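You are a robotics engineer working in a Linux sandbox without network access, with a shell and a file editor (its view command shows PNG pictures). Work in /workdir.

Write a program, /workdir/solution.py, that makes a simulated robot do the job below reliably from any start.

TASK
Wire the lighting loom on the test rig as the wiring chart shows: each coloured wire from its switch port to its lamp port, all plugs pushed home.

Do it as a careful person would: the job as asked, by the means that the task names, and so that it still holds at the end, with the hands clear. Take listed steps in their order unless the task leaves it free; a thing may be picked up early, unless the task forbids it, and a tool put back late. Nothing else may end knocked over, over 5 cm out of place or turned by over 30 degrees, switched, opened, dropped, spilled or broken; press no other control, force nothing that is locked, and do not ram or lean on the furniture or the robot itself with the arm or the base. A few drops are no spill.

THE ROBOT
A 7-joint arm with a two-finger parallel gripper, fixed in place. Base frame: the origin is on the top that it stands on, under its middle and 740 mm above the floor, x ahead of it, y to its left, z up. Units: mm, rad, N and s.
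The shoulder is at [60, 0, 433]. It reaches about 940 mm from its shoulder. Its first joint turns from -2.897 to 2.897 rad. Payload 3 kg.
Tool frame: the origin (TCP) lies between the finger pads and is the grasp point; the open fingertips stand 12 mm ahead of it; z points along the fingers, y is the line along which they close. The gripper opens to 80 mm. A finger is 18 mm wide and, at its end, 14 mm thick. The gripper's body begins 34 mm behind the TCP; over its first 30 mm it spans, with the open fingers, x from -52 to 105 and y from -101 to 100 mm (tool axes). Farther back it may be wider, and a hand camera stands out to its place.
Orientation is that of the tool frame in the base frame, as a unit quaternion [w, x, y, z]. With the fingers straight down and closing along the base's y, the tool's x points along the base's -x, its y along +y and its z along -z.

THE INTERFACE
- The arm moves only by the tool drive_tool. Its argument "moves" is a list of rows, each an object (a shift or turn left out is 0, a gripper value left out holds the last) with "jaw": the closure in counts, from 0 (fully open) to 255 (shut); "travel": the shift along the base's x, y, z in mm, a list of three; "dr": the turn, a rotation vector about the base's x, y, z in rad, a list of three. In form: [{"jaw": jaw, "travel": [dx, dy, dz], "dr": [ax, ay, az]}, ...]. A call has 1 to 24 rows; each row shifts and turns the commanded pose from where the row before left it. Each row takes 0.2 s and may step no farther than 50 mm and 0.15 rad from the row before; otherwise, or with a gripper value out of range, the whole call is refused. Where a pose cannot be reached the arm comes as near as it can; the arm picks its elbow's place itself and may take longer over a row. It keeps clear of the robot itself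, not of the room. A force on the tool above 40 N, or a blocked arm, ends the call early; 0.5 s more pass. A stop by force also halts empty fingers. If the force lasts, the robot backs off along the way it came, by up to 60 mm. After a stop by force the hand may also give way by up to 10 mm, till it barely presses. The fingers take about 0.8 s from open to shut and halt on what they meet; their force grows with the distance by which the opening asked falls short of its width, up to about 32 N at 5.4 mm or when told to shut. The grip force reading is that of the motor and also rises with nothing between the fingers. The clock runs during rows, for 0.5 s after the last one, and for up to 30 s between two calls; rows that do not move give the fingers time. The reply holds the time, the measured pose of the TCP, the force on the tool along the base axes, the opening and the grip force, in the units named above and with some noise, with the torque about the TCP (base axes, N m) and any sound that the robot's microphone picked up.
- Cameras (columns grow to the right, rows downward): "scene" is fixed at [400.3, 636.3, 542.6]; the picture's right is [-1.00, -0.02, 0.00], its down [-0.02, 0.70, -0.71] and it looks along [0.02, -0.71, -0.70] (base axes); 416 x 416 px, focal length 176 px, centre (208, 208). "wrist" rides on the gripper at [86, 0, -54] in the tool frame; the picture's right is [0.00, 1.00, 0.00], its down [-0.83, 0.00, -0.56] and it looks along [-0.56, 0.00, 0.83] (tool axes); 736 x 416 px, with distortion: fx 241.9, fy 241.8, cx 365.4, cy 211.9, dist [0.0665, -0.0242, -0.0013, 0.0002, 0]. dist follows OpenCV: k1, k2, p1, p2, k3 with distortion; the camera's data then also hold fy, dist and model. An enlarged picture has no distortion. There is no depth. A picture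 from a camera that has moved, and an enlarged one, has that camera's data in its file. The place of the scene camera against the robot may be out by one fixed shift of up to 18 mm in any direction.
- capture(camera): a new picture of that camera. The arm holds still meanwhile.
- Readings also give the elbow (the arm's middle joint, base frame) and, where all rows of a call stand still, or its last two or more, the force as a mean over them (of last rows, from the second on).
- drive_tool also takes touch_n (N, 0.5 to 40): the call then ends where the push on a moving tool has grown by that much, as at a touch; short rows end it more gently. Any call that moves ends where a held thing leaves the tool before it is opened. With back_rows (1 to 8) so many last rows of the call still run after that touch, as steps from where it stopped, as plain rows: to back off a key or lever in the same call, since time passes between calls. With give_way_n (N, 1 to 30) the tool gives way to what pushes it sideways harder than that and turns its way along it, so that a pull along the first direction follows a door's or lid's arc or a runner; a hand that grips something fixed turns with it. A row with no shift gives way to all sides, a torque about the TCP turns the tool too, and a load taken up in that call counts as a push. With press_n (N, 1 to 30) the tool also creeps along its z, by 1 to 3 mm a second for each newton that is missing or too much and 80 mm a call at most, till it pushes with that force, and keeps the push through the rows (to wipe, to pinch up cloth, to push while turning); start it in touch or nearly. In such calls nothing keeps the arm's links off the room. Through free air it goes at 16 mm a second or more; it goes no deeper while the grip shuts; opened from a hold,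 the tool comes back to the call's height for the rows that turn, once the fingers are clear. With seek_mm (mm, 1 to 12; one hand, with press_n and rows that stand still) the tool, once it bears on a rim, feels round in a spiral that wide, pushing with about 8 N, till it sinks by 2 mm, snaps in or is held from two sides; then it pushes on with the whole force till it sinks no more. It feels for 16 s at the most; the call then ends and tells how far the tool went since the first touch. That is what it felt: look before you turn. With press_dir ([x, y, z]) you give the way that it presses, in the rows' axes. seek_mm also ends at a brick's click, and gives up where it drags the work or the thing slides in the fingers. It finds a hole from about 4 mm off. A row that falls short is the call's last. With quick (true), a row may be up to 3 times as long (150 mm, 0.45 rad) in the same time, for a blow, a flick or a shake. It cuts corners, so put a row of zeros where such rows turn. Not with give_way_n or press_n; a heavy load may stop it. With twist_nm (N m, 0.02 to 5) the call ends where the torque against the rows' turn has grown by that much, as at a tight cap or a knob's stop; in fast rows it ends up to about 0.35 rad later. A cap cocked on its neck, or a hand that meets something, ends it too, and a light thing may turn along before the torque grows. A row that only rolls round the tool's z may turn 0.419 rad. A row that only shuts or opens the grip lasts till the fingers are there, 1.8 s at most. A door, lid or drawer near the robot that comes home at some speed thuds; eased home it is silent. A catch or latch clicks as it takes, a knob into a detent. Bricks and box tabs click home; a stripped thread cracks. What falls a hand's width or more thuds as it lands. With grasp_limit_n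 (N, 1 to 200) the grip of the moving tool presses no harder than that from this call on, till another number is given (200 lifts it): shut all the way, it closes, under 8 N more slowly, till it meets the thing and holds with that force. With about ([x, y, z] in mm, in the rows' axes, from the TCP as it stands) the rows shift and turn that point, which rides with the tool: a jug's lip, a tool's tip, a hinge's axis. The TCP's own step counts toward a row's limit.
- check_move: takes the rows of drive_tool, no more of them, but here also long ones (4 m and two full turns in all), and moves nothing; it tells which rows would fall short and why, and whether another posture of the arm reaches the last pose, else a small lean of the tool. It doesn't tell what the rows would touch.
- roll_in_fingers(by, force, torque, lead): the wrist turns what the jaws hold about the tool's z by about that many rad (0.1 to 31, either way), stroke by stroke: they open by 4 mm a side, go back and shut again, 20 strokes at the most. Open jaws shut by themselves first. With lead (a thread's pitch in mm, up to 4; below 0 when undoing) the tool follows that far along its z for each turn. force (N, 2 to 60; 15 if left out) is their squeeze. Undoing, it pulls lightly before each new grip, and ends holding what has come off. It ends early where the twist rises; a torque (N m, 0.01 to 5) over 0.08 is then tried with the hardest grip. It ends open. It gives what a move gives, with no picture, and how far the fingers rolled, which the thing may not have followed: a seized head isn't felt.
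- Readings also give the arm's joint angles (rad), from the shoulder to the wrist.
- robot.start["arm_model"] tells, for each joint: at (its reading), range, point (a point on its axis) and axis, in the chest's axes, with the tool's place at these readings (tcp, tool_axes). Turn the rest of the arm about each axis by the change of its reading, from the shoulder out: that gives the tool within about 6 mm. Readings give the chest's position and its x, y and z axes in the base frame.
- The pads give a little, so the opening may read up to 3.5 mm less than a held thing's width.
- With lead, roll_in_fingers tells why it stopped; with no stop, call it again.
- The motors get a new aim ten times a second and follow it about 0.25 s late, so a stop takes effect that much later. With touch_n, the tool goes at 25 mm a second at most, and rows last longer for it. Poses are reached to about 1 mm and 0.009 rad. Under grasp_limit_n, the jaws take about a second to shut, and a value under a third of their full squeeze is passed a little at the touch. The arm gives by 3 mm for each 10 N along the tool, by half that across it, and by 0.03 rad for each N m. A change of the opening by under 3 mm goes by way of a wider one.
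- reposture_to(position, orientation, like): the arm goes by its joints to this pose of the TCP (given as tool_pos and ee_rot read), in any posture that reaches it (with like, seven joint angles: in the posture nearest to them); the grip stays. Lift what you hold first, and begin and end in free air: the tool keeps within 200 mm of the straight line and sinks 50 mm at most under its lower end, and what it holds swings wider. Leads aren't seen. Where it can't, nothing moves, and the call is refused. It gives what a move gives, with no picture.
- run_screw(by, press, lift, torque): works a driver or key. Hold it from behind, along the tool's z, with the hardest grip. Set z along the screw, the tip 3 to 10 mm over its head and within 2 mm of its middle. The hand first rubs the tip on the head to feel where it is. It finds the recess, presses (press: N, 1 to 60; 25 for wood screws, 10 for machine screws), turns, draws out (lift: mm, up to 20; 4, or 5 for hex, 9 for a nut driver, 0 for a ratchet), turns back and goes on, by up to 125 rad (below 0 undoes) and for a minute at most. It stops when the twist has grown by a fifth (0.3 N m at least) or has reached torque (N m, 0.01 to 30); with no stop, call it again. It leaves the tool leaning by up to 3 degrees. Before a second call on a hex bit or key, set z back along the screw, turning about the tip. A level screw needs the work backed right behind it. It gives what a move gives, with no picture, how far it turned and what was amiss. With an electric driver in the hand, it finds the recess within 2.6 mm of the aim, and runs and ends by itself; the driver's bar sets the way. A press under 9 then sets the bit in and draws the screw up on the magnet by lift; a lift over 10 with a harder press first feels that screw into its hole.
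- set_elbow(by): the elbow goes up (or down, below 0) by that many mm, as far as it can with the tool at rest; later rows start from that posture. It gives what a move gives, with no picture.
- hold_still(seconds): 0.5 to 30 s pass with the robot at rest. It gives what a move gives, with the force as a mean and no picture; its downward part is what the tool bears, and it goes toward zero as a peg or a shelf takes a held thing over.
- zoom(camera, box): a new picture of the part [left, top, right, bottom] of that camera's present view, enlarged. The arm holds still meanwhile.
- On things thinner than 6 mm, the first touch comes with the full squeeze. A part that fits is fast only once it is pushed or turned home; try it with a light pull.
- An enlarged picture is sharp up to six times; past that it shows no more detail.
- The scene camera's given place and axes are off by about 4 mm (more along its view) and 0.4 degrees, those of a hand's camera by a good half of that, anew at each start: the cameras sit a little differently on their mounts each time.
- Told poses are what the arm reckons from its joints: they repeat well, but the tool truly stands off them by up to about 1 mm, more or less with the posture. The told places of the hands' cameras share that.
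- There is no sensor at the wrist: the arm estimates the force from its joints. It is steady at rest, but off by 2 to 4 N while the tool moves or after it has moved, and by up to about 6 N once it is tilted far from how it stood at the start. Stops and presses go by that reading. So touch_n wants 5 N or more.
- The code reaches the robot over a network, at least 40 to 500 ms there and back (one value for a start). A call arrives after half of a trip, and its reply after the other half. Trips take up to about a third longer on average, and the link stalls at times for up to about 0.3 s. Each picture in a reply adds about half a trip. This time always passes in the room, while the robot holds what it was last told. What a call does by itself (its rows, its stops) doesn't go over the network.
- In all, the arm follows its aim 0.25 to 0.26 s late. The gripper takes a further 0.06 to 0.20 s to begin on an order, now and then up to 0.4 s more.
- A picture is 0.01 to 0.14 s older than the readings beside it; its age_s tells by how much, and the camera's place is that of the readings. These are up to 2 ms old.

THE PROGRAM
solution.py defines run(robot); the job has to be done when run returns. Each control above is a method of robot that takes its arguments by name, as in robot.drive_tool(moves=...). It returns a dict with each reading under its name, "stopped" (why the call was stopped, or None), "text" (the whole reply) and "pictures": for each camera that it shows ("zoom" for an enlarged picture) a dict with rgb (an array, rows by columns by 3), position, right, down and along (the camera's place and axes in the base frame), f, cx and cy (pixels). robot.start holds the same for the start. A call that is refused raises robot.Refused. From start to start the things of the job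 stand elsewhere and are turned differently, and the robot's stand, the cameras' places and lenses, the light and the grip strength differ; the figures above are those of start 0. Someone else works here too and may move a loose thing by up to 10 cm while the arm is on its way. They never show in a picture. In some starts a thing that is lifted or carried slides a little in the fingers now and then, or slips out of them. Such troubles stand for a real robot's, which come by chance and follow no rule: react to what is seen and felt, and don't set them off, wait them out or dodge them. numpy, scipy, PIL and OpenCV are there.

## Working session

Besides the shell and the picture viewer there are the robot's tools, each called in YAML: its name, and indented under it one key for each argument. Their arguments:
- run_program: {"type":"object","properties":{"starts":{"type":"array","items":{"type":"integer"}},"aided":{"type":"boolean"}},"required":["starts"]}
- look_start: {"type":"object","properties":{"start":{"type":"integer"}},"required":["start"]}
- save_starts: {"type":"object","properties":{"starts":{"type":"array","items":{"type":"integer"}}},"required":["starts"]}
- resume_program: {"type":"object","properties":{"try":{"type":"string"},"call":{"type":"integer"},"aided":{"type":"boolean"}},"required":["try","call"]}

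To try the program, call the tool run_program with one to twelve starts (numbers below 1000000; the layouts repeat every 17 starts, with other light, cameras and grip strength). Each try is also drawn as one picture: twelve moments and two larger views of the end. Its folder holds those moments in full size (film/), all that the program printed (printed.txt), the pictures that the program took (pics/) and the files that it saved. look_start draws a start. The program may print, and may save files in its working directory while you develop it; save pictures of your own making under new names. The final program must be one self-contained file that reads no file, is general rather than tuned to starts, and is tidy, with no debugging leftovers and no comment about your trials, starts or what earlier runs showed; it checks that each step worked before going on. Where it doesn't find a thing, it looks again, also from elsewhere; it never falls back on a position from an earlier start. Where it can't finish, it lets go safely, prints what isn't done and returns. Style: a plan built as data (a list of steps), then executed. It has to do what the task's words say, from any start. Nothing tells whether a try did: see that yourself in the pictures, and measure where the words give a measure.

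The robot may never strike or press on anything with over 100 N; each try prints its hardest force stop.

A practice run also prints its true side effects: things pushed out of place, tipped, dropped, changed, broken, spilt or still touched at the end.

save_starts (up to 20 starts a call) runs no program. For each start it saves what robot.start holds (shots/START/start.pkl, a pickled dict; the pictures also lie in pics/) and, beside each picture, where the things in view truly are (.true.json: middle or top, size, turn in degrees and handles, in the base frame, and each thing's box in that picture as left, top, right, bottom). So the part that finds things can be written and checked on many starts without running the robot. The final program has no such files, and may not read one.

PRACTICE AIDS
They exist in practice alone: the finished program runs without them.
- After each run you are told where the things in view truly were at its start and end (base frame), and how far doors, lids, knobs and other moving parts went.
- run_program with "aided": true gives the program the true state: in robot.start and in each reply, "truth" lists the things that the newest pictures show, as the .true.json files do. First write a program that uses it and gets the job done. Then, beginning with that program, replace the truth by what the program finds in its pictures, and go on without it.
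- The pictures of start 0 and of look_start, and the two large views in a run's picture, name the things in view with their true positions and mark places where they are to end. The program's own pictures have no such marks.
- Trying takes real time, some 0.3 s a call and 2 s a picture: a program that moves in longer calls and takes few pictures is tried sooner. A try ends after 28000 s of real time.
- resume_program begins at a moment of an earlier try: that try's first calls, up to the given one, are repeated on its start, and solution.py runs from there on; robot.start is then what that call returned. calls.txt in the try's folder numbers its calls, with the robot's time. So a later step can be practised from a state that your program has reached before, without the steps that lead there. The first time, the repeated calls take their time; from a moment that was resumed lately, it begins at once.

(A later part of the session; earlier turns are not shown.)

```bash
cd /workdir; python3 dev/sm.py 26
```

```text
# 69 [redL 17:-50,-215,17/-64,-175,17 L0 SHORT SHORT] [red6 22:-54,-173,13 L0 SHORT SHORT] [oraL 27:-177,-204,8/-178,-194,-3 W8 34:-179,-184,17/-242,-155,-6 W7 STRAI 41:-239,-202,17/-241,-157,-5 L0 SHORT SHORT] [ora7 46:-239,-133,84 S4 rg 51:-137,-146,31 L0 SHORT SHORT] [gre5 56:-87,-133,-4/-90,-94,5 L1 SHORT SHORT] [greL 61:-72,-136,8 L3 SHORT SHORT] [yel3 66:-105,8,29/-95,-40,53 L0 SHORT SHORT] [yel3 71:-94,-42,61 W7 POP 84:-93,-42,58 U8 !somet 97:-32,49,25/-91,-92,-127 L1 SHORT] [yelL 102:-71,-65,50 W8 POP 112:-41,35,15 L0 SHORT SHORT] [whiL 123:-53,168,-1/-54,126,-3 L0 SHORT SHORT] [whi4 128:-49,126,-0 L0 SHORT SHORT] [bla1 133:-118,120,1/-119,158,10 L0 SHORT SHORT] [blaL 138:-108,162,-15 L2 SHORT SHORT] [bluL 143:-117,234,21/-137,269,26 L3 SHORT SHORT] [blu2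 148:-84,223,15 L1 SHORT SHORT] [yel3 162:-72,-65,48 W8 POP FORCE 169:-70,-66,42 W8 179:-71,-66,37 S10 rg 187:-98,-32,40 L2 SHORT SHORT] [yelL srv srv 204: W17 POP srv 233:-104,93,58 L2] | chk 82 (0.8, -1.0)
# 70 [bla1 17:-48,151,24/-64,189,24 L0 SHORT SHORT] [blaL 22:-60,191,18 L0 SHORT SHORT] [whi4 27:-54,99,22/-39,59,22 L0 SHORT SHORT] [whiL 32:-42,101,9 L0 SHORT SHORT] [blu2 37:-64,264,19/-77,305,19 L1 SHORT SHORT] [bluL 42:-77,307,35 W8 49:-142,260,50 L0 SHORT SHORT] [gre5 57:-69,-78,-50/-88,-113,-49 L1 SHORT SHORT] [greL 62:-85,-115,-45 L0 SHORT SHORT] [redL 67:-87,-229,-15/-76,-188,-15 L1 SHORT SHORT] [red6 72:-71,-186,-18 L1 SHORT SHORT] [yel3 77:-70,-32,-10/-76,-42,-9 W8 84:-80,-27,4/-171,-21,-8 S5 rg SHORT SHORT] [yelL 90:-79,-27,3 W7 97:-167,-58,-2 L0 SHORT SHORT] [oraL 102:-76,-319,-16/-65,-279,-15 L2 SHORT SHORT] [ora7 107:-59,-276,-12 L2 SHORT SHORT] | chk 14 (0.81, -1.1)
# 71 [bla1 17:-27,160,8/-41,200,16 L0 SHORT SHORT] [blaL 22:-40,201,14 L0 SHORT SHORT] [whi4 27:-52,72,-2/-50,113,-3 L0 SHORT SHORT] [whiL 32:-48,114,-7 L1 !somet 36:-35,134,5 L2 SHAKE] [bluL 42:-59,273,26/-77,311,27 L0 SHORT SHORT] [blu2 47:-52,274,35 L2 SHORT SHORT] [yelL 52:-50,-52,25/-68,-14,25 L0 SHORT SHORT] [yel3 57:-29,-2,57 W7 64:-44,-42,39 L1 SHORT SHORT] [gre5 69:-89,-104,6/-90,-151,-33 L5 SHORT SHORT] [greL 74:-75,-181,-47 L1 NO SN !hole 79:-54,-282,-40 W8 86:-185,-219,-32 S4 rg] red6 redL [oraL 102:-68,-237,-7/-72,-286,-9 L1 SHORT SHORT] ora7 | chk 14 (0.8, -0.9)
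# 72 [bla1 17:-53,165,-36/-28,199,-36 L0 SHORT SHORT] [blaL 22:-23,203,-10 L0 SHORT SHORT] [yelL 27:-44,-5,15/-33,-46,15 L0 SHORT SHORT] [yel3 32:-42,-4,24 L0 SHORT SHORT] [whiL 37:-50,73,-4/-46,115,-6 L0 SHAKE SHORT SHORT] [whi4 43:-51,69,-0 L0 SHORT SHORT] [blu2 48:-181,163,6/-146,98,5 S6 rg 53:-113,102,2/-179,164,2 L0 SHORT SHORT] [bluL 58:-168,195,56 L0 SHORT SHORT] [redL 63:-81,-213,-35/-57,-178,-35 L0 SHORT SHORT] [red6 68:-54,-175,-24 S5 rg] [gre5 74:-124,-97,1/-130,-126,-4 W8 84:-221,-90,-15/-161,-123,0 W7 91:-216,-116,20/-219,-90,-10 L0 SHORT SHORT] [greL 96:-198,-151,-50 L0 SHORT SHORT] [oraL 101:-89,-331,16/-101,-290,16 U5 rg 106:-98,-184,7 S7 !somet 113:-100,-200,7 W8 SHORT 120:-92,-335,-14/-143,-206,7 S5 rg 125:-149,-79,34/-151,-81,20 L1 !missed 129:-149,-79,34 W7 136:-212,-104,45/-214,-106,28 L0 !missed 140:-212,-104,45/-215,-106,29 L2 !missed 144:-212,-104,45/-213,-106,31 U5 !missed 148:-209,-103,45/-211,-106,27 S6 !missed 155:-209,-103,45/-211,-105,27 L0 !missed 168:-210,-103,45/-213,-104,29 W7 178:-247,-137,51 L0] [ora7 srv 188:-60,-354,16 W16 FORCE !missed 195:-57,-356,16 W22 SHORT SHORT SHORT 202:-56,-373,8 W12 STRAI STRAI 209:-144,-262,16 S12~ rg STRAI 218:-179,-179,65 S6 rg !nogrip 226:-62,-181,8 L5 SHORT SHORT] | chk 26 (0.8, -1.3)
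# 73 [gre5 17:-38,-92,10/-30,-134,10 L0 SHORT SHORT] [greL 22:-30,-135,10 L1 SHORT SHORT] [red6 27:-153,-86,-3/-139,-114,0 L3 SHORT SHORT] [redL 32:-134,-111,-3 S6 POP FORCE SHORT rg SHORT 37:-116,-183,-22 S6 rg] [yel3 52:-101,-36,3/-114,-7,-12 L0 SHORT SHORT] [yelL 57:-93,-46,-8 L0 SHORT SHORT] [whi4 62:-47,54,-14/-43,98,-7 L0 SHORT SHORT] [whiL 67:-39,99,-1 L0 SHORT SHORT] [blu2 72:-66,285,11/-59,243,11 S7 rg 80:-82,281,3/-112,237,5 L0 SHORT SHORT] [bluL 85:-77,275,46 L0 SHORT SHORT] [bla1 90:-129,143,2/-112,170,-6 W8 97:-225,127,16/-116,168,-9 L0 SHORT SHORT] [blaL 102:-116,170,-12 S6 rg 107:-77,234,18 L0 SHORT SHORT] oraL [ora7 117:-122,-255,-13 W7 124:-239,-208,47 L1 SHORT SHORT] [greL 135:-31,-30,66 W18 POP STRAI 142:-42,-56,72 W18 149:-44,-118,27 L2 SHORT !way SHORT 160:-84,-25,48 L0 rg 165:-67,-35,32 U4 rg 170:-68,-37,30 L0 rg 175:-69,-40,28 S5 rg !nogrip 180:-70,-41,28 L0 rg 188:-69,-42,25 U4 rg 196:-70,-43,25 S5 rg 204:-70,-44,25 W9 !nogrip STRAI 214:-119,-90,49/-145,-194,3 L2] [gre5 219:-123,-85,52 L4 !somet 223:-141,-70,76 U6 rg 231:-91,-45,34 L1] | chk 44 (0.8, -0.9)
# 76 [redL 17:-47,-227,-3/-59,-185,-4 L0 SHORT SHORT] [red6 22:-56,-185,-11 L0 SHORT SHORT] [gre5 27:-90,-123,25/-127,-114,12 W9 37:-144,-134,-14/-182,-97,-33 W8 47:-178,-96,-20/-250,-140,5 S6 rg 52:-77,-60,-3 W9 !nogrip 59:-187,-15,-45/-261,-144,-62 S7 rg 67:-262,-144,-65/-156,-38,-9 L0 SHORT SHORT] greL [yel3 80:-134,-25,70/-122,-30,64 W10 90:-137,-94,34/-154,-94,61 W9 97:-162,-115,36/-165,-163,11 W8 104:-187,-110,-10/-222,-135,-42 L1 SHORT SHORT] [yelL 109:-217,-136,-103 S8 116:-124,-172,-70 L0 rg 121:-114,-172,-40 L0 SHORT SHORT] [whiL 126:-37,127,-10/-45,86,-10 L0 SHORT SHORT] [whi4 131:-45,85,-10 L0 SHORT SHORT] [bla1 136:-70,119,21/-85,201,30 L0 SHORT SHORT] [blaL 141:-84,201,27 W9 151:-186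,144,88 U7 rg 159:-127,123,16 L0 SHORT SHORT] [bluL 164:-74,248,-26/-93,210,-26 L2 SHORT SHORT] [blu2 169:-88,208,-14 L2 SHORT SHORT] [oraL 174:-64,-351,-18/-51,-311,-18 L1 SHORT SHORT] [ora7 179:-49,-310,-22 L3 SHORT SHORT] | chk 14 (0.8, -1.3)
# 78 [blaL 17:-38,212,-27/-57,175,-27 L0 SHORT SHORT] [bla1 22:-55,174,-25 L0 SHORT SHORT] [gre5 27:-65,-117,6/-74,-76,11 L0 SHORT SHORT] [greL 32:-58,-119,7 L0 SHORT SHORT] [red6 37:-112,-212,-14/-100,-184,-19 W8 47:-211,-165,-8/-149,-169,-26 L0 SHORT SHORT] [redL 52:-127,-192,-93 L3 SHORT SHORT] [yel3 57:-44,-34,5/-50,8,8 L0 SHORT SHORT] [yelL 62:-44,-34,6 L1 SHORT SHORT] [bluL 67:-115,276,31/-102,234,37 L4 SHORT NO SN SHORT SHORT] [blu2 SHORT 72:-75,227,27 L7 !moved 79:-43,208,-14 L1 SHORT NO SN SHORT SHORT] [whi4 SHORT 84:-116,78,5/-112,36,4 L0 SHORT SHORT] [whiL 89:-107,92,19 L3 SHORT SHORT] [ora7 94:-59,-271,4/-56,-313,4 L2 SHORT SHORT] [oraL 99:-53,-321,-24 U5 rg NO SN SHAKE SHORT SHORT RESEA SHORT SHORT] | chk 14 (0.59, -3.5)
# 83 [blaL 17:-65,190,-27/-46,227,-27 L0 SHORT SHORT] [bla1 22:-55,183,-16 L0 SHORT SHORT] [red6 27:-33,-226,18/-47,-186,19 L2 SHORT SHORT] [redL 32:-29,-232,-12 W7 39:-57,-193,-2 L1] [yelL 44:-49,10,22/-34,-29,21 L0 SHORT SHORT] [yel3 49:-50,12,30 L0 SHORT SHORT] [whi4 54:-95,67,-24/-112,29,-24 L0 SHORT SHORT] [whiL 62:-44,47,-48 L3 SHAKE SHORT SHORT] [bluL 68:-158,255,85/-179,260,95 W9 75:-160,233,79/-175,194,82 L0 NO SN !hole 83:-84,163,-34/-142,296,71 L0 SHORT SHORT] [blu2 88:-70,171,-56 L3 rg 93:-58,172,-31 L1 rg 98:-60,169,-32 U5 rg 103:-59,173,-28 S4 rg !nogrip 108:-57,170,-27 W8 115:-58,228,-3 L1 rg 120:-46,206,-18 L3 rg 125:-55,195,-29 U5 rg !nogrip 130:-55,191,-22 S5 rg 138:-55,191,-23 L0 rg 146:-56,192,-23 U5 rg 154:-55,193,-21 S5 rg !nogrip 162:-55,189,-22 W13 FORCE 169:-78,190,-30 L0 rg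 174:-59,171,-24 L1 rg 182:-63,173,-26 W8 !nogrip 189:-129,240,-6 L5 193:-117,263,7 L8 200:-91,251,-6 L11 207:-90,210,-9 S9 rg !nogrip 215:-111,288,28 L1 SHORT SHORT] [gre5 220:-127,-91,22/-111,-130,22 W8 230:-214,-30,-36/-146,-136,-21 W7 240:-203,-30,-7/-229,-85,-7 L0 SHORT SHORT] greL | chk 36 (0.81, -2.1)
```

```bash
cd /workdir; wc -l src/*; cat src/a_base.py src/h_arm.py
```

```text
  197 src/a_base.py
   65 src/b_rig.py
   76 src/c_ports.py
   56 src/d_colours.py
  237 src/e_plugs.py
   76 src/f_chart.py
  254 src/g_grips.py
  195 src/h_arm.py
  476 src/j_work.py
   75 src/k_plan.py
 1707 total
"""Wires the lighting loom on the test rig as its chart shows.

Most of the work is done in the rig's frame: the origin lies on the bench under switch port 4,
x points into the rig, y to the left of someone who faces it, z up.
"""
import itertools
from collections import Counter, namedtuple

import cv2
import numpy as np
from scipy import ndimage
from scipy.optimize import least_squares, linear_sum_assignment
from scipy.sparse import coo_matrix, csgraph
from scipy.spatial import cKDTree
from scipy.spatial.transform import Rotation

UP = np.array([0.0, 0.0, 1.0])

# The rig: where each port lies along its front, in mm.
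PORTS = {
    "HEADLAMP: HIGH": 280, "HEADLAMP: LOW": 240, "HEADLAMP: EARTH": 200,
    **{f"SWITCH {n}": 160 - 40 * n for n in range(1, 8)},
    "TAIL LAMP: TAIL": -195, "TAIL LAMP: STOP": -235,
    "INDICATOR: LEFT": -305, "INDICATOR: RIGHT": -345,
}
PORT_Z = 40.0
RIG_TOP = 80.0
BENCH_DEPTH = 340.0


class Trouble(Exception):
    """A step did not have the effect that it should have had."""


# ---------------------------------------------------------------- geometry

def wrap(angle):
    return (angle + np.pi) % (2 * np.pi) - np.pi


def unit(vectors):
    return vectors / (np.linalg.norm(vectors, axis=-1, keepdims=True) + 1e-9)


def turn(rotvec):
    return Rotation.from_rotvec(rotvec).as_matrix()


def ahead(heading):
    return np.array([np.cos(heading), np.sin(heading), 0.0])


def aside(heading):
    return np.array([-np.sin(heading), np.cos(heading), 0.0])


def heading_of(vectors):
    return np.arctan2(vectors[..., 1], vectors[..., 0])


def tool_axes(heading, lean):
    """Fingers down and leaning toward the heading, with the camera behind them."""
    z = ahead(heading) * np.sin(lean) - UP * np.cos(lean)
    y = aside(heading)
    return np.column_stack([np.cross(y, z), y, z])


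def lattice(*ranges):
    return np.stack(np.meshgrid(*ranges, indexing="ij"), -1).astype(float)


class Frame:
    """A place and axes; local coordinates go out by to_world and come in by to_local."""

    def __init__(self, origin, axes):
        self.origin, self.axes = np.array(origin, float), np.array(axes, float)

    @classmethod
    def level(cls, x, y, heading):
        return cls([x, y, 0.0], turn(UP * heading))

    @classmethod
    def of_tool(cls, reply):
        return cls(reply["tool_pos"], Rotation.from_quat(np.roll(reply["ee_rot"], -1)).as_matrix())

    def to_world(self, points):
        return np.asarray(points, float) @ self.axes.T + self.origin

    def to_local(self, points):
        return (np.asarray(points, float) - self.origin) @ self.axes

    def carry(self, inner):
        return Frame(self.to_world(inner.origin), self.axes @ inner.axes)

    def relate(self, other):
        return Frame(self.to_local(other.origin), self.axes.T @ other.axes)

    def inverse(self):
        return self.relate(Frame.level(0, 0, 0))


def hand_pose(x, y, z, heading=0.0, lean=0.0):
    return Frame([x, y, z], tool_axes(heading, lean))


def at_height(pose, z):
    return Frame([*pose.origin[:2], z], pose.axes)


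def shifted(pose, shift):
    return Frame(pose.origin + shift, pose.axes)


def port_place(port):
    return np.array([0.0, PORTS[port], PORT_Z])


# ---------------------------------------------------------------- pictures

def sample(image, pixels, outside=0.0):
    """The image's values at an array of (column, row) places."""
    flat = np.asarray(pixels, np.float32).reshape(-1, 2)
    padded = np.pad(flat, ((0, -len(flat) % 1024), (0, 0))).reshape(-1, 1024, 2)
    values = cv2.remap(image, padded, None, cv2.INTER_LINEAR, borderValue=(outside,) * 4)
    return values.reshape((-1,) + image.shape[2:])[:len(flat)].reshape(np.shape(pixels)[:-1] + image.shape[2:])


class View:
    """One picture with its camera."""

    def __init__(self, picture):
        self.rgb = np.asarray(picture["rgb"], np.float32)
        axes = np.column_stack([picture["right"], picture["down"], picture["along"]])
        self.camera = Frame(picture["position"], Rotation.from_matrix(axes).as_matrix())
        self.focal = np.array([picture["f"], picture.get("fy") or picture["f"]], float)
        self.centre = np.array([picture["cx"], picture["cy"]], float) - 0.5
        self.dist = picture.get("dist")
        self.base = None
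        self.tool = None
        self.opening = None
        self.maps = None
        self.cover = None

    def project(self, points):
        local = self.camera.to_local(points)
        depth = np.maximum(local[..., 2], 1e-3)
        x, y = local[..., 0] / depth, local[..., 1] / depth
        r2 = x * x + y * y
        if self.dist is not None:
            k1, k2, p1, p2, k3 = self.dist
            r = np.minimum(r2, 3.3)
            gain = 1 + r * (k1 + r * (k2 + r * k3))
            x, y = (x * gain + 2 * p1 * x * y + p2 * (r + 2 * x * x),
                    y * gain + 2 * p2 * x * y + p1 * (r + 2 * y * y))
        pixels = np.stack([x, y], -1) * self.focal + self.centre
        return np.where((r2 < 4.0)[..., None], pixels, -1000.0)

    def inside(self, pixels, margin=1):
        size = np.array(self.rgb.shape[1::-1])
        return np.all((pixels >= margin) & (pixels <= size - 1 - margin), -1)

    def rays(self, pixels):
        flat = (np.asarray(pixels, float) - self.centre) / self.focal
        if self.dist is not None:
            straight = cv2.undistortPoints(flat.reshape(-1, 1, 2), np.eye(3), np.asarray(self.dist, float))
            flat = straight.reshape(flat.shape)
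        return unit(np.concatenate([flat, np.ones_like(flat[..., :1])], -1)) @ self.camera.axes.T

    def on_level(self, pixels, z):
        """Where the rays through the pixels reach the height z."""
        rays = self.rays(pixels)
        return self.camera.origin + rays * (z - self.camera.origin[2]) / np.minimum(rays[..., 2:], -1e-3)

    def behind_fingers(self, points):
        """Which points the fingers or the gripper's body hide from the hand's camera."""
        if self.tool is None:
            return np.zeros(np.shape(points)[:-1], bool)
        eye = self.tool.to_local(self.camera.origin)
        ray = self.tool.to_local(points) - eye
        hidden = np.zeros(ray.shape[:-1], bool)
        for x in (11.0, 0.0, -11.0):
            share = (x - eye[0]) / np.minimum(ray[..., 0], -1e-3)
            y = np.abs(eye[1] + share * ray[..., 1]) - self.opening / 2
            z = eye[2] + share * ray[..., 2]
            finger = (z < 13.5) & (y > -1.5) & (y < 17 + np.clip(-z, 0, 30) * 0.5)
            hidden |= (share < 1) & (finger | (z < -31))
        return hidden

    def shows(self, points):
        return self.inside(self.project(points)) & ~self.behind_fingers(points)


def tones(rgb):
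    """Log brightness, redness and yellowness: shade changes only the first."""
    r, g, b = np.moveaxis(np.log(np.asarray(rgb, np.float32) + 6.0), -1, 0)
    return np.stack([(r + g + b) / 3, r - g, (r + g) / 2 - b], -1)

# ---------------------------------------------------------------- the arm

WRIST_OFFSET, WRIST_HEIGHT = 88.0, 207.0     # from the tool's axis and from the TCP
UPPER_ARM, FOREARM = 326.6, 392.8
FULL_FOLD, FULL_STRETCH = 228.0, 712.0       # from the shoulder to the wrist
BACK_BEND = 0.3                              # how far the forearm may lean out over the tool's axis
WRIST_TURN = 2.25                            # how far the hand may head to the right of the arm
READY = hand_pose(-160, 0, 180)
SOFT_GRIP, FULL_GRIP = 7, 200
STILL = {"travel": [0, 0, 0], "dr": [0, 0, 0]}


def jaw_counts(gap):
    return int(np.clip(round(255 * (1 - gap / 80)), 0, 255))


class Arm:
    """The robot's controls, in the rig's frame."""

    def __init__(self, robot):
        self.robot = robot
        self.reply = robot.start
        self.rig = Frame.level(0, 0, 0)
        self.mount = Frame.level(0, 0, 0)
        self.order = Frame.of_tool(robot.start)
        self.tool_from_camera = View(robot.start["pictures"]["wrist"]).camera.relate(self.order)
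        self.shoulder = np.add(robot.start["chest position"], robot.start["arm_model"]["point"][0])
        self.heard = Counter()

    @property
    def tool(self):
        return self.rig.relate(Frame.of_tool(self.reply))

    @property
    def aim(self):
        return self.rig.relate(self.order)

    @property
    def force(self):
        return np.array(self.reply["ft_force"]) @ self.rig.axes

    @property
    def opening(self):
        return self.reply["opening"]

    def wrist_to_shoulder(self, pose):
        """How far the shoulder would be from the wrist, across the tool's axis and back along it."""
        x, y, z = np.moveaxis(pose.to_local(self.rig.to_local(self.shoulder)), -1, 0)
        return np.hypot(x, y) - WRIST_OFFSET, -z - WRIST_HEIGHT

    def overreach(self, pose):
        """By how much the wrist would be too far from the shoulder, in mm."""
        return np.hypot(*self.wrist_to_shoulder(pose)) - FULL_STRETCH

    def cramped(self, pose):
        """Whether the wrist or the elbow would have to go past a stop, as they would close to the robot."""
        across, back = self.wrist_to_shoulder(pose)
        span = np.hypot(across, back)
        at_wrist = np.arccos(np.minimum((span ** 2 + FOREARM ** 2 - UPPER_ARM ** 2) / (2 * span * FOREARM), 1))
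        outward = unit((pose.origin - self.rig.to_local(self.shoulder)) * [1, 1, 0])
        bend = at_wrist - np.arctan2(across, back) + (outward @ np.cross(UP, pose.axes[:, 2])) ** 2
        turned = heading_of(outward) - heading_of(np.cross(pose.axes[:, 1], UP))
        return (bend > BACK_BEND) | (span < FULL_FOLD) | (turned > WRIST_TURN)

    def rows_to(self, poses, step, swing):
        """Rows through the poses, rounded so that the rounding does not add up."""
        rows, last = [], self.order
        for pose in map(self.rig.carry, poses):
            shift = pose.origin - last.origin
            twist = Rotation.from_matrix(pose.axes @ last.axes.T).as_rotvec()
            shares = np.linspace(0, 1, int(max(np.linalg.norm(shift) / step, np.linalg.norm(twist) / swing)) + 2)
            shifts, twists = (np.diff(np.outer(shares, whole).round(digits), axis=0).round(digits).tolist()
                              for whole, digits in ((shift, 1), (twist, 3)))
            rows += [{"travel": travel, "dr": dr} for travel, dr in zip(shifts, twists)]
            last = pose
        return rows

    def reaches(self, *poses):
        try:
            return "short" not in self.robot.check_move(moves=self.rows_to(poses, 1000.0, 4.0))["text"]
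        except self.robot.Refused:
            return False

    def note(self, reply):
        """Keeps the reply and counts its sounds: a plug snaps as it comes home, and pops as it comes out."""
        self.reply = reply
        self.heard.update({sound: str(reply.get("heard")).count(sound) for sound in ("snap", "pop")})

    def drive(self, rows, **options):
        self.note(self.robot.drive_tool(moves=rows, **options))
        if self.reply["stopped"] or self.reply.get("heard"): log("   !", brief(self.reply["stopped"]), self.reply.get("heard"), self.tool.origin, self.force)  #dbg
        return not self.reply["stopped"]

    def after(self, rows):
        """The pose at which the rows end."""
        pose = self.order
        for row in rows:
            pose = Frame(pose.origin + row["travel"], turn(row["dr"]) @ pose.axes)
        return pose

    def stands_at(self, pose):
        error = pose.relate(Frame.of_tool(self.reply))
        return np.linalg.norm(error.origin) < 4 and Rotation.from_matrix(error.axes).magnitude() < 0.05

    def move(self, *poses, step=35.0, swing=None, gap=None, rest=0, **options):
        """Drives through the poses; tells whether it got to the last one without a stop and without falling short."""
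        rows = self.rows_to(poses, step, swing or min(0.12, step / 150)) + [STILL] * rest
        if gap is not None:
            rows[0]["jaw"] = jaw_counts(gap)
        for first in range(0, len(rows), 24):
            self.order = self.after(rows[first:first + 24])
            if not self.drive(rows[first:first + 24], **options) or not self.stands_at(self.order):
                if not self.reply["stopped"]: log("  SHORT", self.aim.origin, self.tool.origin, np.array(self.reply["joint angles"]), self.force, [l for l in self.reply["text"].split("\n") if "short" in l or "command" in l])  #dbg
                self.order = Frame.of_tool(self.reply)
                return False
            if "short" in self.reply["text"] or "command" in self.reply["text"]: log("  UNNOTICED", self.reply["text"][:300])  #dbg
        if rest > 1:
            self.order = Frame.of_tool(self.reply)
        return True

    def arrives(self, *poses, **options):
        """A move through free air; tells whether the arm could follow it to its end."""
        for way in (poses, poses[-1:]):
            if self.move(*way, **options):
                return True
            if self.reply["stopped"] or np.linalg.norm(self.force) > 12:
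                raise Trouble("the hand was stopped on its way")
            if np.linalg.norm(self.tool.origin - poses[-1].origin) > 15:
                break
        return False

    def go(self, *poses, **options):
        if not self.arrives(*poses, **options):
            raise Trouble("the hand did not get where it was sent")

    def swing_to(self, pose):
        """Goes by the joints to a pose high over the bench, with the elbow up and the wrist not turned over."""
        goal = self.rig.carry(pose)
        bearing = heading_of(goal.origin - self.shoulder)
        self.note(self.robot.reposture_to(
            position=goal.origin.tolist(), like=[float(bearing), 0.4, 0, 2.3, 0, 0.5, 1.0],
            orientation=np.roll(Rotation.from_matrix(goal.axes).as_quat(), 1).tolist()))
        self.order = Frame.of_tool(self.reply)

    def keep_posture(self):
        """Undoes a turned-over shoulder, which swings the elbow toward the wall, or wrist, which costs reach."""
        _, bend, twist, _, wrist, *_ = self.reply["joint angles"]
        if abs(twist) > 1.3 or abs(wrist) > 1.6:
            log("  STRAIGHTEN", np.array(self.reply["joint angles"]))  #dbg
            self.move(at_height(self.aim, max(self.aim.origin[2], 120)), shifted(READY, [0, -60, 20]))
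            self.swing_to(READY)
        elif bend < 0.3:
            self.raise_elbow()

    def raise_elbow(self):
        if abs(self.reply["joint angles"][2]) > 0.4:
            self.note(self.robot.set_elbow(by=100))
            self.order = Frame.of_tool(self.reply)

    def feel_for_hole(self):
        self.drive([STILL] * 3, press_n=18, seek_mm=6, press_dir=self.rig.axes[:, 0].tolist())
        self.order = Frame.of_tool(self.reply)

    def set_gap(self, gap, limit=FULL_GRIP):
        for _ in range(2):
            if self.drive([{"jaw": jaw_counts(gap)}], grasp_limit_n=limit):
                return
            self.order = Frame.of_tool(self.reply)

    def shut(self, gap=0.0):
        """Closes the fingers slowly till they meet something, then squeezes."""
        self.set_gap(gap, SOFT_GRIP)
        log("  soft", self.opening, self.force)  #dbg
        self.set_gap(gap)

    def view(self, reply, name):
        view = View(reply["pictures"][name])
        view.base, view.camera = self.rig.inverse(), self.rig.relate(view.camera)
        view.tool, view.opening = view.camera.carry(self.tool_from_camera), self.opening
        view.camera = view.camera.carry(self.mount)
        keep(view, name)  #dbg
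        return view

    def look(self):
        return self.view(self.robot.capture(camera="wrist"), "wrist")

    def look_closely(self, points):
        """An enlarged picture of the points."""
        wide = View(self.robot.start["pictures"]["wrist"])
        wide.camera = self.tool.carry(self.tool_from_camera.relate(self.mount))
        pixels = np.clip(wide.project(points), 0, wide.rgb.shape[1::-1]).reshape(-1, 2)
        box = [int(edge) for edge in (*pixels.min(0), *pixels.max(0))]
        return self.view(self.robot.zoom(camera="wrist", box=box), "zoom")
```

```bash
cd /workdir; cat src/j_work.py
```

```text
# ---------------------------------------------------------------- the steps

TRAVEL_Z = 80.0             # with the TCP this high the fingertips pass over the plugged wires
BENCH = (-BENCH_DEPTH, -520), (0, 520)
EASY_GRIP = 7.0
PORT_VIEW = lattice([-70, 0], [-42, 42], [-12, 14])


class Fitter:
    """Does the steps, and keeps what is known of the chart, the loose plugs and the filled ports."""

    def __init__(self, robot):
        self.arm = Arm(robot)
        self.chart = {}
        self.loose = {colour: [] for colour in COLOURS}
        self.last_seen = {}
        self.filled = {}
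        self.tried = {port: [] for port in PORTS}
        self.colour = None      # of the plug in hand
        self.held = None        # its pose in the tool's frame

    def open_ports(self, colour):
        return [port for port in self.chart[colour] if port not in self.filled]

    def saw(self, colour, plugs):
        self.loose[colour] = plugs
        if plugs:
            self.last_seen[colour] = plugs[-1]

    def rise(self):
        if self.arm.aim.origin[2] < TRAVEL_Z - 3:
            self.arm.move(at_height(self.arm.aim, TRAVEL_Z), step=15)

    def look_from(self, pose):
        self.rise()
        self.arm.keep_posture()
        self.arm.move(shifted(pose, [0, -1.2 * max(self.arm.overreach(pose), 0), 0]), gap=80, rest=2)
        return self.arm.look()

    # Getting ready

    def overviews(self):
        """Pictures that may show the rig: those at hand, then new ones from high up round the robot."""
        arm = self.arm
        yield View(arm.robot.start["pictures"]["scene"])
        yield arm.view(arm.robot.start, "wrist")
        x, y, _ = arm.tool.origin
        for bearing in (*np.arange(np.arctan2(y, x), -1.9, -0.5), *np.arange(-1.5, 1.9, 0.5)):
            yield self.look_from(hand_pose(*450 * ahead(bearing)[:2], 430, bearing - 0.8))
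            yield View(arm.robot.capture(camera="scene")["pictures"]["scene"])

    def find_rig(self):
        arm = self.arm
        arm.rig = Frame.level(0, 0, 0)
        arm.move(at_height(arm.aim, 430))
        for view in self.overviews():
            likeness, guess = spot_rig(view)
            if likeness > 0.65:
                arm.rig = guess
                arm.move(hand_pose(-200, -70, 430))
                likeness, correction = spot_rig(self.look_from(hand_pose(-200, -70, 300, lean=0.15)))
                log("rig", likeness)  #dbg
                if likeness > 0.7:
                    arm.rig = arm.rig.carry(correction)
                    return
                arm.rig = Frame.level(0, 0, 0)
                arm.move(at_height(arm.aim, 430))
        raise Trouble("the rig was not found")

    def measure_rig(self):
        """Finds the rig's exact place and the camera's on the hand, from the ports seen at many angles."""
        arm = self.arm
        first = [hand_pose(-130, 0, 130, lean=0.35)]
        second = [hand_pose(-70, 0, 110, lean=0.55), hand_pose(-110, -230, 130, lean=0.25),
                  hand_pose(-100, -60, 120, 0.6, 0.35), hand_pose(-45, 0, 120, lean=-0.05),
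                  hand_pose(-100, 60, 120, -0.6, 0.35), hand_pose(-110, 220, 120, lean=0.35)]
        for poses, reach, tolerance in ((first, 18, 7.0), (second, 10, 0.5)):
            views = [self.look_from(pose) for pose in poses]
            sightings = [(view, pixels) for view in views if len(pixels := find_ports(view, reach)) > 3]
            if len(sightings) <= len(poses) / 2:
                raise Trouble("too few ports were seen")
            correction, mount, error = fit_ports(sightings, free_mount=len(poses) > 1)
            log("calib", correction.origin, mount.origin, error, [len(s[1]) for s in sightings])  #dbg
            if error > tolerance:
                raise Trouble("the ports do not lie as expected")
            arm.rig, arm.mount = arm.rig.carry(correction), arm.mount.carry(mount)

    def locate_rig(self):
        self.find_rig()
        self.arm.swing_to(READY)
        self.measure_rig()

    def read_chart(self):
        arm = self.arm
        arm.move(READY)
        for y, z, lean in ((-80, 350, 0.45), (-100, 330, 0.6), (-60, 330, 0.6), (-95, 360, 0.4)):
            arm.swing_to(hand_pose(-210, y, z, lean=lean))
            arm.move(arm.aim, gap=80, rest=2)
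            self.chart = parse_chart(arm.look_closely(on_chart([110, -260], [90, 335]))) or {}
            if self.chart:
                return arm.swing_to(READY)
        raise Trouble("the chart could not be read")

    def survey(self, *colours):
        """Looks over the bench for the loose plugs, and again from elsewhere if some are missing."""
        routes = [((-120, -240), (-170, -110), (-120, 20), (-170, 150), (-120, 280)),
                  ((-40, 360), (-230, 240), (-40, 110), (-230, -20), (-40, -150), (-60, -290))]
        missing = list(colours or COLOURS)
        for route in routes:
            views = [self.look_from(hand_pose(x, y, 190, lean=-0.25)) for x, y in route]
            for colour in list(missing):
                found = find_plugs(views, colour, *BENCH, len(self.open_ports(colour)))
                log("survey", *map(show, found))  #dbg
                if found or route is routes[0]:
                    self.saw(colour, found)
                if len(found) == len(self.open_ports(colour)):
                    missing.remove(colour)
            if not missing:
                return

    # Fetching a plug

    def plug_for(self, colour, port):
        """Of a wire's loose plugs, the one on the port's side."""
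        side = 2 * PORTS[port] - sum(PORTS[end] for end in self.chart[colour])
        return max(self.loose[colour], key=lambda plug: side * plug.nose[1])

    def next_end(self, colour):
        """The port and the plug to do first: those with a short way, close to the rig and within easy reach."""
        def awkwardness(port):
            plug = self.plug_for(colour, port)
            x, y, _ = plug.at(-21)
            too_far = self.arm.overreach(hand_pose(x, y, 15, plug.heading + 0.45, LEAN)) > 0
            if too_far or self.arm.cramped(hand_pose(x, y, 14, plug.heading - 0.45, min(LEANS[port]))):
                return 300 + abs(y)
            return abs(PORTS[port] - y) - 15 * max(plug.nose[0] + 55, 0) + 15 * len(self.tried[port])

        port = min(self.open_ports(colour), key=awkwardness)
        return port, self.plug_for(colour, port)

    def look_round(self, middle):
        """Pictures of a place from three sides."""
        centre = hand_pose(min(middle[0] + 45, -32), max(middle[1], -235), 105, lean=-0.15)
        centre.origin[1] -= max(self.arm.overreach(centre) + 65, 0)
        return [self.look_from(shifted(centre, shift)) for shift in ([0, -60, 0], [-65, 0, 0], [0, 60, 0])]

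    def inspect(self, colour):
        """The next port, its plug and close pictures of that; for a hidden plug, of where it was last seen."""
        surveyed = False
        for _ in range(5):
            if not self.loose[colour] and not surveyed:
                surveyed = True
                self.survey(colour)
            if not self.loose[colour]:
                break
            middle = self.next_end(colour)[1].at(-15)
            views = self.look_round(middle)
            corners = np.maximum(middle[:2] - 130, BENCH[0]), middle + 130
            self.saw(colour, find_plugs(views, colour, *corners, len(self.open_ports(colour))))
            log("inspect", *map(show, self.loose[colour]))  #dbg
            if self.loose[colour] and np.linalg.norm(self.next_end(colour)[1].at(-15) - middle) < 48:
                return *self.next_end(colour), views
        if colour not in self.last_seen:
            raise Trouble(f"no loose {colour} plug was found")
        self.loose[colour] = []
        return self.open_ports(colour)[0], self.last_seen[colour], self.look_round(self.last_seen[colour].at(-15))

    def surroundings(self, plug, port, beads, views):
        twins = [other.settled() for other in self.loose[plug.colour] if other is not plug]
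        return Surroundings(plug.settled(), port, twins, beads, views, self.filled, self.arm)

    def find_grip(self, port, plug, views):
        """The best grip on the plug or a twin close by; where none is easy, also on the wire far behind them."""
        middle = np.minimum(plug.at(-35), [-80, np.inf, 0])
        beads = find_beads(views, middle)
        plugs = [other for other in self.loose[plug.colour] if np.linalg.norm(other.at(-15) - plug.at(-15)) < 28]
        grips = [grip for other in plugs for grip in self.surroundings(other, port, beads, views).plug_grips()]
        easy = self.choose_grip(grips, port, EASY_GRIP)
        if easy is not None:
            return easy
        y = np.clip(plug.at(-120)[1], -150, 180)
        wide = [self.look_from(hand_pose(x, y + dy, 115, lean=-0.5)) for x, dy in ((-145, 80), (-210, 0), (-145, -80))]
        tiles = [middle + [x * TILE, dy * TILE, 0] for x in (0, -1) for dy in (0, -1, 1) if x or dy]
        beads = Beads.joined([beads, *(find_beads(wide, tile) for tile in tiles)])
        beads = beads.only(beads.points[:, 0] > -BENCH_DEPTH)
        arounds = [self.surroundings(other, port, beads, views + wide) for other in plugs]
        grips = [grip for around in arounds for grip in (*around.plug_grips(), *around.sliding_grips())]
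        best = self.choose_grip([*grips, *self.surroundings(plug, port, beads, views + wide).wire_grips()], port)
        if best is None:
            raise Trouble(f"the {plug.colour} plug is out of reach")
        return best

    def choose_grip(self, grips, port, dearest=np.inf):
        """The cheapest grip in reach, if any; grips like those tried for this port already count as dearer."""
        def cost(grip):
            return grip.cost + sum((kind != "leaning") + 4 * (np.linalg.norm(grip.pose.origin - place) < 22)
                                   for kind, place in self.tried[port] if kind == grip.kind)

        refused = set()
        for grip in sorted((grip for grip in grips if grip and cost(grip) < dearest), key=cost):
            alike = (round(grip.lean, 1), round(grip.heading, 1), *np.round(grip.pose.origin[:2] / 12))
            entry = grip.over if grip.entry is None else shifted(grip.over, grip.entry)
            way = at_height(entry, TRAVEL_Z), entry, grip.pose, shifted(grip.pose, [0, -10, 0])
            if alike not in refused and self.arm.reaches(*way):
                self.tried[port].append((grip.kind, grip.pose.origin))
                log("grip", grip.kind, "cost %.1f" % grip.cost, grip.around.plug.frame.to_local(grip.pose.origin), "skew %.2f lean %.2f" % (abs(wrap(grip.heading - grip.around.plug.heading)), grip.lean), grip.gap, grip.entry, "refused", len(refused), "SLIDE" * int(grip.slide.any()))  #dbg
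                return grip
            refused.add(alike)
        return None

    def hover(self, grip):
        """Brings the fingers just over the plug, brushing raised wires aside."""
        arm = self.arm
        entry = grip.over if grip.entry is None else shifted(grip.over, grip.entry)
        arm.go(at_height(entry, TRAVEL_Z), gap=grip.gap if grip.entry is None else 1, rest=2)
        arm.go(entry, step=10, rest=2)
        if grip.entry is not None:
            past, gap = grip.around.spreading(grip)
            arm.go(past, step=6)
            arm.set_gap(gap, SOFT_GRIP)
            arm.go(grip.over, step=6, gap=grip.gap, rest=2)

    def look_again(self, grip):
        """By how much the grip has to shift to have the plug or its wire midway between the fingers."""
        plug, side = grip.around.plug, grip.pose.axes[:, 1]
        if grip.kind == "wire":
            return wire_slip(self.arm.look(), plug.colour, grip.spot.point, grip.spot.course)
        along = plug.frame.to_local(grip.pose.origin + grip.slide)[0]
        (seen,), likeness = fit_plugs([self.arm.look()], [plug])
        slip, turned = (seen.at(along) - plug.at(along)) @ side, abs(wrap(seen.heading - plug.heading))
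        if likeness < 0.7 or abs(slip) > 1.5 or turned > 0.15: log("  recheck", likeness, slip, turned)  #dbg
        if UNSEEN < likeness < 0.3 or likeness > 0.6 and (abs(slip) > 12 or turned > 0.35):
            raise Trouble(f"the {plug.colour} plug has moved")
        return side * slip * (likeness > 0.6)

    def take(self, grip):
        """Grips, and lifts a little."""
        arm = self.arm
        self.hover(grip)
        correction = self.look_again(grip)
        if np.linalg.norm(correction) > 1:
            if grip.kind == "wire": log("  wire slip", correction)  #dbg
            arm.go(shifted(grip.over, correction), step=3, touch_n=8)
        pose = shifted(grip.pose, correction)
        arm.move(pose, step=1.2, touch_n=6)
        short = arm.tool.origin[2] - pose.origin[2]
        log("  down", arm.tool.origin - pose.origin, arm.force)  #dbg
        if short > GRIP_HEIGHTS[grip.kind].short:
            raise Trouble("a finger came down on something")
        if short > 1.6:
            arm.move(shifted(pose, (short + 0.5) * UP))
        if grip.slide.any():
            arm.move(shifted(arm.aim, grip.slide), step=3, touch_n=7)
            arm.look()  #dbg
        arm.shut(0.4 if grip.kind == "wire" else 0)
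        log("  shut", arm.opening, arm.tool.origin - pose.origin, arm.force)  #dbg
        if arm.opening < 0.9:
            raise Trouble(f"the fingers missed the {grip.around.plug.colour} plug")
        self.held = grip.around.held_by(grip, arm.tool)
        arm.go(*grip.around.way_out(grip, correction + grip.slide), step=7, swing=0.1)

    def holds_plug(self):
        return 9.3 < self.arm.opening < 11.2

    def set_down(self, pose):
        arm = self.arm
        arm.move(at_height(pose, max(arm.aim.origin[2], pose.origin[2] + 16)), shifted(pose, 12 * UP), step=8, rest=2)
        arm.move(at_height(arm.aim, pose.origin[2]), step=1.5, touch_n=7)

    def release(self):
        arm = self.arm
        arm.set_gap(max(arm.opening + 8, 14))
        self.saw(self.colour, [*self.loose[self.colour], Plug.lying(self.colour, arm.tool.carry(self.held))])
        log("  LAID", show(self.loose[self.colour][-1]), arm.tool.origin)  #dbg
        self.held = None
        self.rise()

    def regrip(self, port):
        """Takes the plug that was set down as its port needs it, with the fingers never letting it roll away."""
        arm = self.arm
        plug, lean = Plug.lying(self.colour, arm.tool.carry(self.held)), LEANS[port][0]
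        pose = hand_pose(*plug.at(-20)[:2], tip_drop(lean) + GRIP_HEIGHTS["leaning"].tips, plug.heading, lean)
        if not self.holds_plug() or pose.axes[:, 1] @ arm.tool.axes[:, 1] < 0 or not arm.reaches(pose):
            return False
        arm.set_gap(15.5)
        arm.move(shifted(pose, 3.3 * UP), step=3, swing=0.08, rest=2)
        view = arm.look()
        (seen,), likeness = fit_plugs([view], [plug])
        slip = plug.frame.to_local(view.on_level(view.project(seen.at(-27)), PLUG_RADIUS))[0] + 27
        log("  regrip", likeness, slip, show(seen))  #dbg
        if likeness > 0.6 and abs(slip) < 4.5:
            arm.move(pose, step=1.2, touch_n=6)
        down = arm.tool.origin[2] - pose.origin[2] < GRIP_HEIGHTS["leaning"].short
        if down:
            arm.shut()
        self.held = arm.tool.relate(plug.frame)
        self.held.origin[1] = 0
        return down and self.holds_plug()

    def fetch(self, colour):
        """Gets a plug into the fingers, first moving it to a free place if it lies in a crowd; gives its port."""
        self.colour = colour
        for _ in range(4):
            port, plug, views = self.inspect(colour)
            grip = self.find_grip(port, plug, views)
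            self.take(grip)
            self.saw(colour, grip.around.twins)
            if grip.kind == "leaning" and self.holds_plug() and abs(grip.around.plug.pitch) < 0.15:
                return port
            if grip.kind == "wire":
                self.set_down(grip.around.pull(grip))
                self.held = grip.around.held_by(grip, self.arm.tool)
            else:
                self.set_down(grip.around.free_place(grip, self.held))
                if self.regrip(port):
                    return port
            self.release()
        raise Trouble(f"no good grip was had on the {colour} plug")

    # Plugging it in

    def go_over(self, port, held, standoff):
        """Goes over the place before a port; gives the hand's pose with the plug home.

        The hand rolls about the pin where the port is very far from the robot or very near.
        """
        arm = self.arm
        near = PORTS[port] < -220
        self.rise()
        for roll in np.arange(0, 0.46, 0.05) if PORTS[port] > 0 else np.arange(0, -0.41, -0.1):
            home = Frame(port_place(port), turn([roll, 0, 0])).carry(held.inverse())
            front, beyond = shifted(home, [-standoff, -8, -3]), shifted(home, [6, -4, 0])
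            above = at_height(shifted(home, [-standoff, 0, 0]), TRAVEL_Z)
            if arm.overreach(beyond) > -12 + 15 * roll or roll > -0.25 and (arm.cramped(front) or arm.cramped(above)):
                continue
            if near and arm.aim.origin[1] > -190:
                arm.move(shifted(above, [0, -190 - above.origin[1], 0]), step=18)
                arm.raise_elbow()
            if arm.reaches(at_height(front, TRAVEL_Z), front, beyond) and arm.arrives(above, step=12 if near else 18):
                if not near or arm.reaches(front, beyond):
                    if roll: log("  roll", roll, np.array(arm.reply["joint angles"]))  #dbg
                    return home
        raise Trouble(f"{port} is out of reach")

    def push(self, home):
        """Pushes the plug in, feeling for the hole if the pin meets its rim; tells whether it snapped home."""
        arm = self.arm
        snaps = arm.heard["snap"]
        arm.move(shifted(home, [5.5, 0, 0]), step=2, touch_n=22)
        if arm.heard["snap"] == snaps and arm.opening > 8:
            log("  no snap", arm.tool.origin - home.origin, arm.force)  #dbg
            if arm.tool.origin[0] < home.origin[0] - 6:
                arm.move(shifted(arm.tool, [-2, 0, 0]), step=3)
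                arm.feel_for_hole()
                if arm.heard["snap"] == snaps:
                    raise Trouble("the pin missed its hole")
            else:
                arm.move(shifted(arm.tool, [0.5, 0, 0]))
                arm.move(shifted(home, [11, 0, 0]), step=2, touch_n=22)
        log("  pushed", arm.heard["snap"] > snaps, arm.tool.origin - home.origin, arm.force, arm.opening)  #dbg
        return arm.heard["snap"] > snaps

    def leave_plugged(self, port):
        arm = self.arm
        arm.move(shifted(arm.tool, [0.5, 0, 0]))
        arm.set_gap(19)
        self.held = None
        self.filled.setdefault(port, self.colour)
        arm.move(shifted(arm.aim, -34 * arm.aim.axes[:, 2]), step=12)

    def shake_off(self):
        """Draws the held plug back and dips its pin, so that a wire that lies across it slides off."""
        arm = self.arm
        log("  SHAKE")  #dbg
        x, y, _ = arm.aim.origin
        back = shifted(arm.aim, [-70 - x, 0, 0])
        level = hand_pose(-135, np.clip(y, -210, 130), TRAVEL_Z, lean=LEAN)
        dipped = hand_pose(-150, level.origin[1], TRAVEL_Z - 5, lean=-0.7)
        arm.go(back, step=8)
        arm.move(at_height(back, TRAVEL_Z), level, dipped, shifted(dipped, [-50, 0, 0]), step=18)
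        arm.move(shifted(level, [-65, 0, 10]), step=18)

    def plug_in(self, port):
        arm = self.arm
        log("  to", port)  #dbg
        for last_try in (False, True):
            home = self.go_over(port, self.held, 42)
            arm.go(shifted(home, [-42, 0, -2]), step=10, rest=2)
            if not 9 < arm.opening < 11.5:
                raise Trouble(f"the {self.colour} plug has slipped")
            if port_is_open(arm.look_closely(port_place(port) + PORT_VIEW), port) or last_try:
                arm.go(shifted(home, [-PIN - 7, 0, 0]), step=8, rest=1)
                if self.push(home):
                    return self.leave_plugged(port)
            if not last_try:
                self.shake_off()
        raise Trouble("the plug did not snap home")

    def connect(self, colour):
        while self.open_ports(colour):
            log("=====", colour, self.arm.reply["t"], np.array(self.arm.reply["joint angles"]))  #dbg
            self.plug_in(self.fetch(colour))

    # Finishing

    def fell_out(self, port):
        colour = self.filled.pop(port)
        self.saw(colour, [*self.loose[colour], Plug.lying(colour, Frame.level(-50, PORTS[port], 0))])

    def reseat(self, port, short):
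        """Grips a plug that stands in its port anew and pushes it as far in as it goes."""
        arm = self.arm
        log("  RESEAT", port, short)  #dbg
        held = hand_pose(-22, 0, 8, lean=0.35).inverse()
        arm.keep_posture()
        home = self.go_over(port, held, 12 + short)
        start = shifted(home, [-short, 0, 0])
        arm.set_gap(20)
        arm.go(start, step=5, touch_n=12)
        arm.shut()
        if arm.opening < 8:
            self.fell_out(port)
            raise Trouble(f"there is no plug in {port}")
        arm.move(shifted(home, [8, 0, 0]), step=2, touch_n=22)
        log("  reseated", arm.tool.origin - home.origin, arm.force, arm.opening)  #dbg
        self.leave_plugged(port)

    def check_ports(self):
        """Looks at all the ports, forgets those that are empty and reseats plugs that may have come loose."""
        stations = np.arange(-240, 300, 96)
        views = [self.look_from(hand_pose(-50, y, 120, lean=-0.1)) for y in stations]
        pops, standing = self.arm.heard.pop("pop", 0), []
        for port, colour in sorted(self.filled.items(), key=lambda entry: -PORTS[entry[0]]):
            nearest = [views[k] for k in np.argsort(np.abs(stations - PORTS[port]))[:2]]
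            (plug,), likeness = fit_plugs(nearest, [Plug(colour, port_place(port), 0.0, 0.0)])
            log("check", port, likeness, plug.at(-28) - port_place(port) + [28, 0, 0], [round(float(port_scores(v, port_place(port), 3).max()), 2) for v in nearest])  #dbg
            if likeness < 0.5 and any(find_port(view, port_place(port), 3) is not None for view in nearest):
                self.fell_out(port)
                pops -= 1
            else:
                standing.append((colour, port, np.clip(-28 - plug.at(-28)[0], 0, PIN), likeness))
        doubtful = [entry for entry in standing if entry[2] > 3 or UNSEEN < entry[3] < 0.35]
        for colour, port, short, likeness in standing if pops > 0 else doubtful:
            attempt(self, f"reseat the {colour} plug in {port}", Fitter.reseat, port, short * (likeness > 0.6))

    def let_go(self):
        """Lays down whatever is held, and lifts the hand clear."""
        arm = self.arm
        if self.held is not None and arm.opening > 0.9:
            x, y, _ = arm.tool.origin
            arm.move(shifted(arm.aim, [min(-75 - x, 0), 0, 0]), step=8)
            self.set_down(hand_pose(min(x, -100), np.clip(y, -250, 170), 18, lean=0.1))
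            self.release()
        self.held = None
        if arm.opening < 12:
            arm.set_gap(arm.opening + 8)
        self.rise()

    def park(self):
        self.let_go()
        self.arm.keep_posture()
        self.arm.go(READY, gap=80)


def attempt(fitter, title, action, *arguments):
    """Does the action; if it goes wrong, says why and frees the hand. Tells whether it worked."""
    try:
        action(fitter, *arguments)
        return True
    except (Trouble, fitter.arm.robot.Refused) as trouble:
        log("TROUBLE", title, trouble)  #dbg
        print(f"Could not {title}: {trouble}.")
        fitter.let_go()
        return False
```

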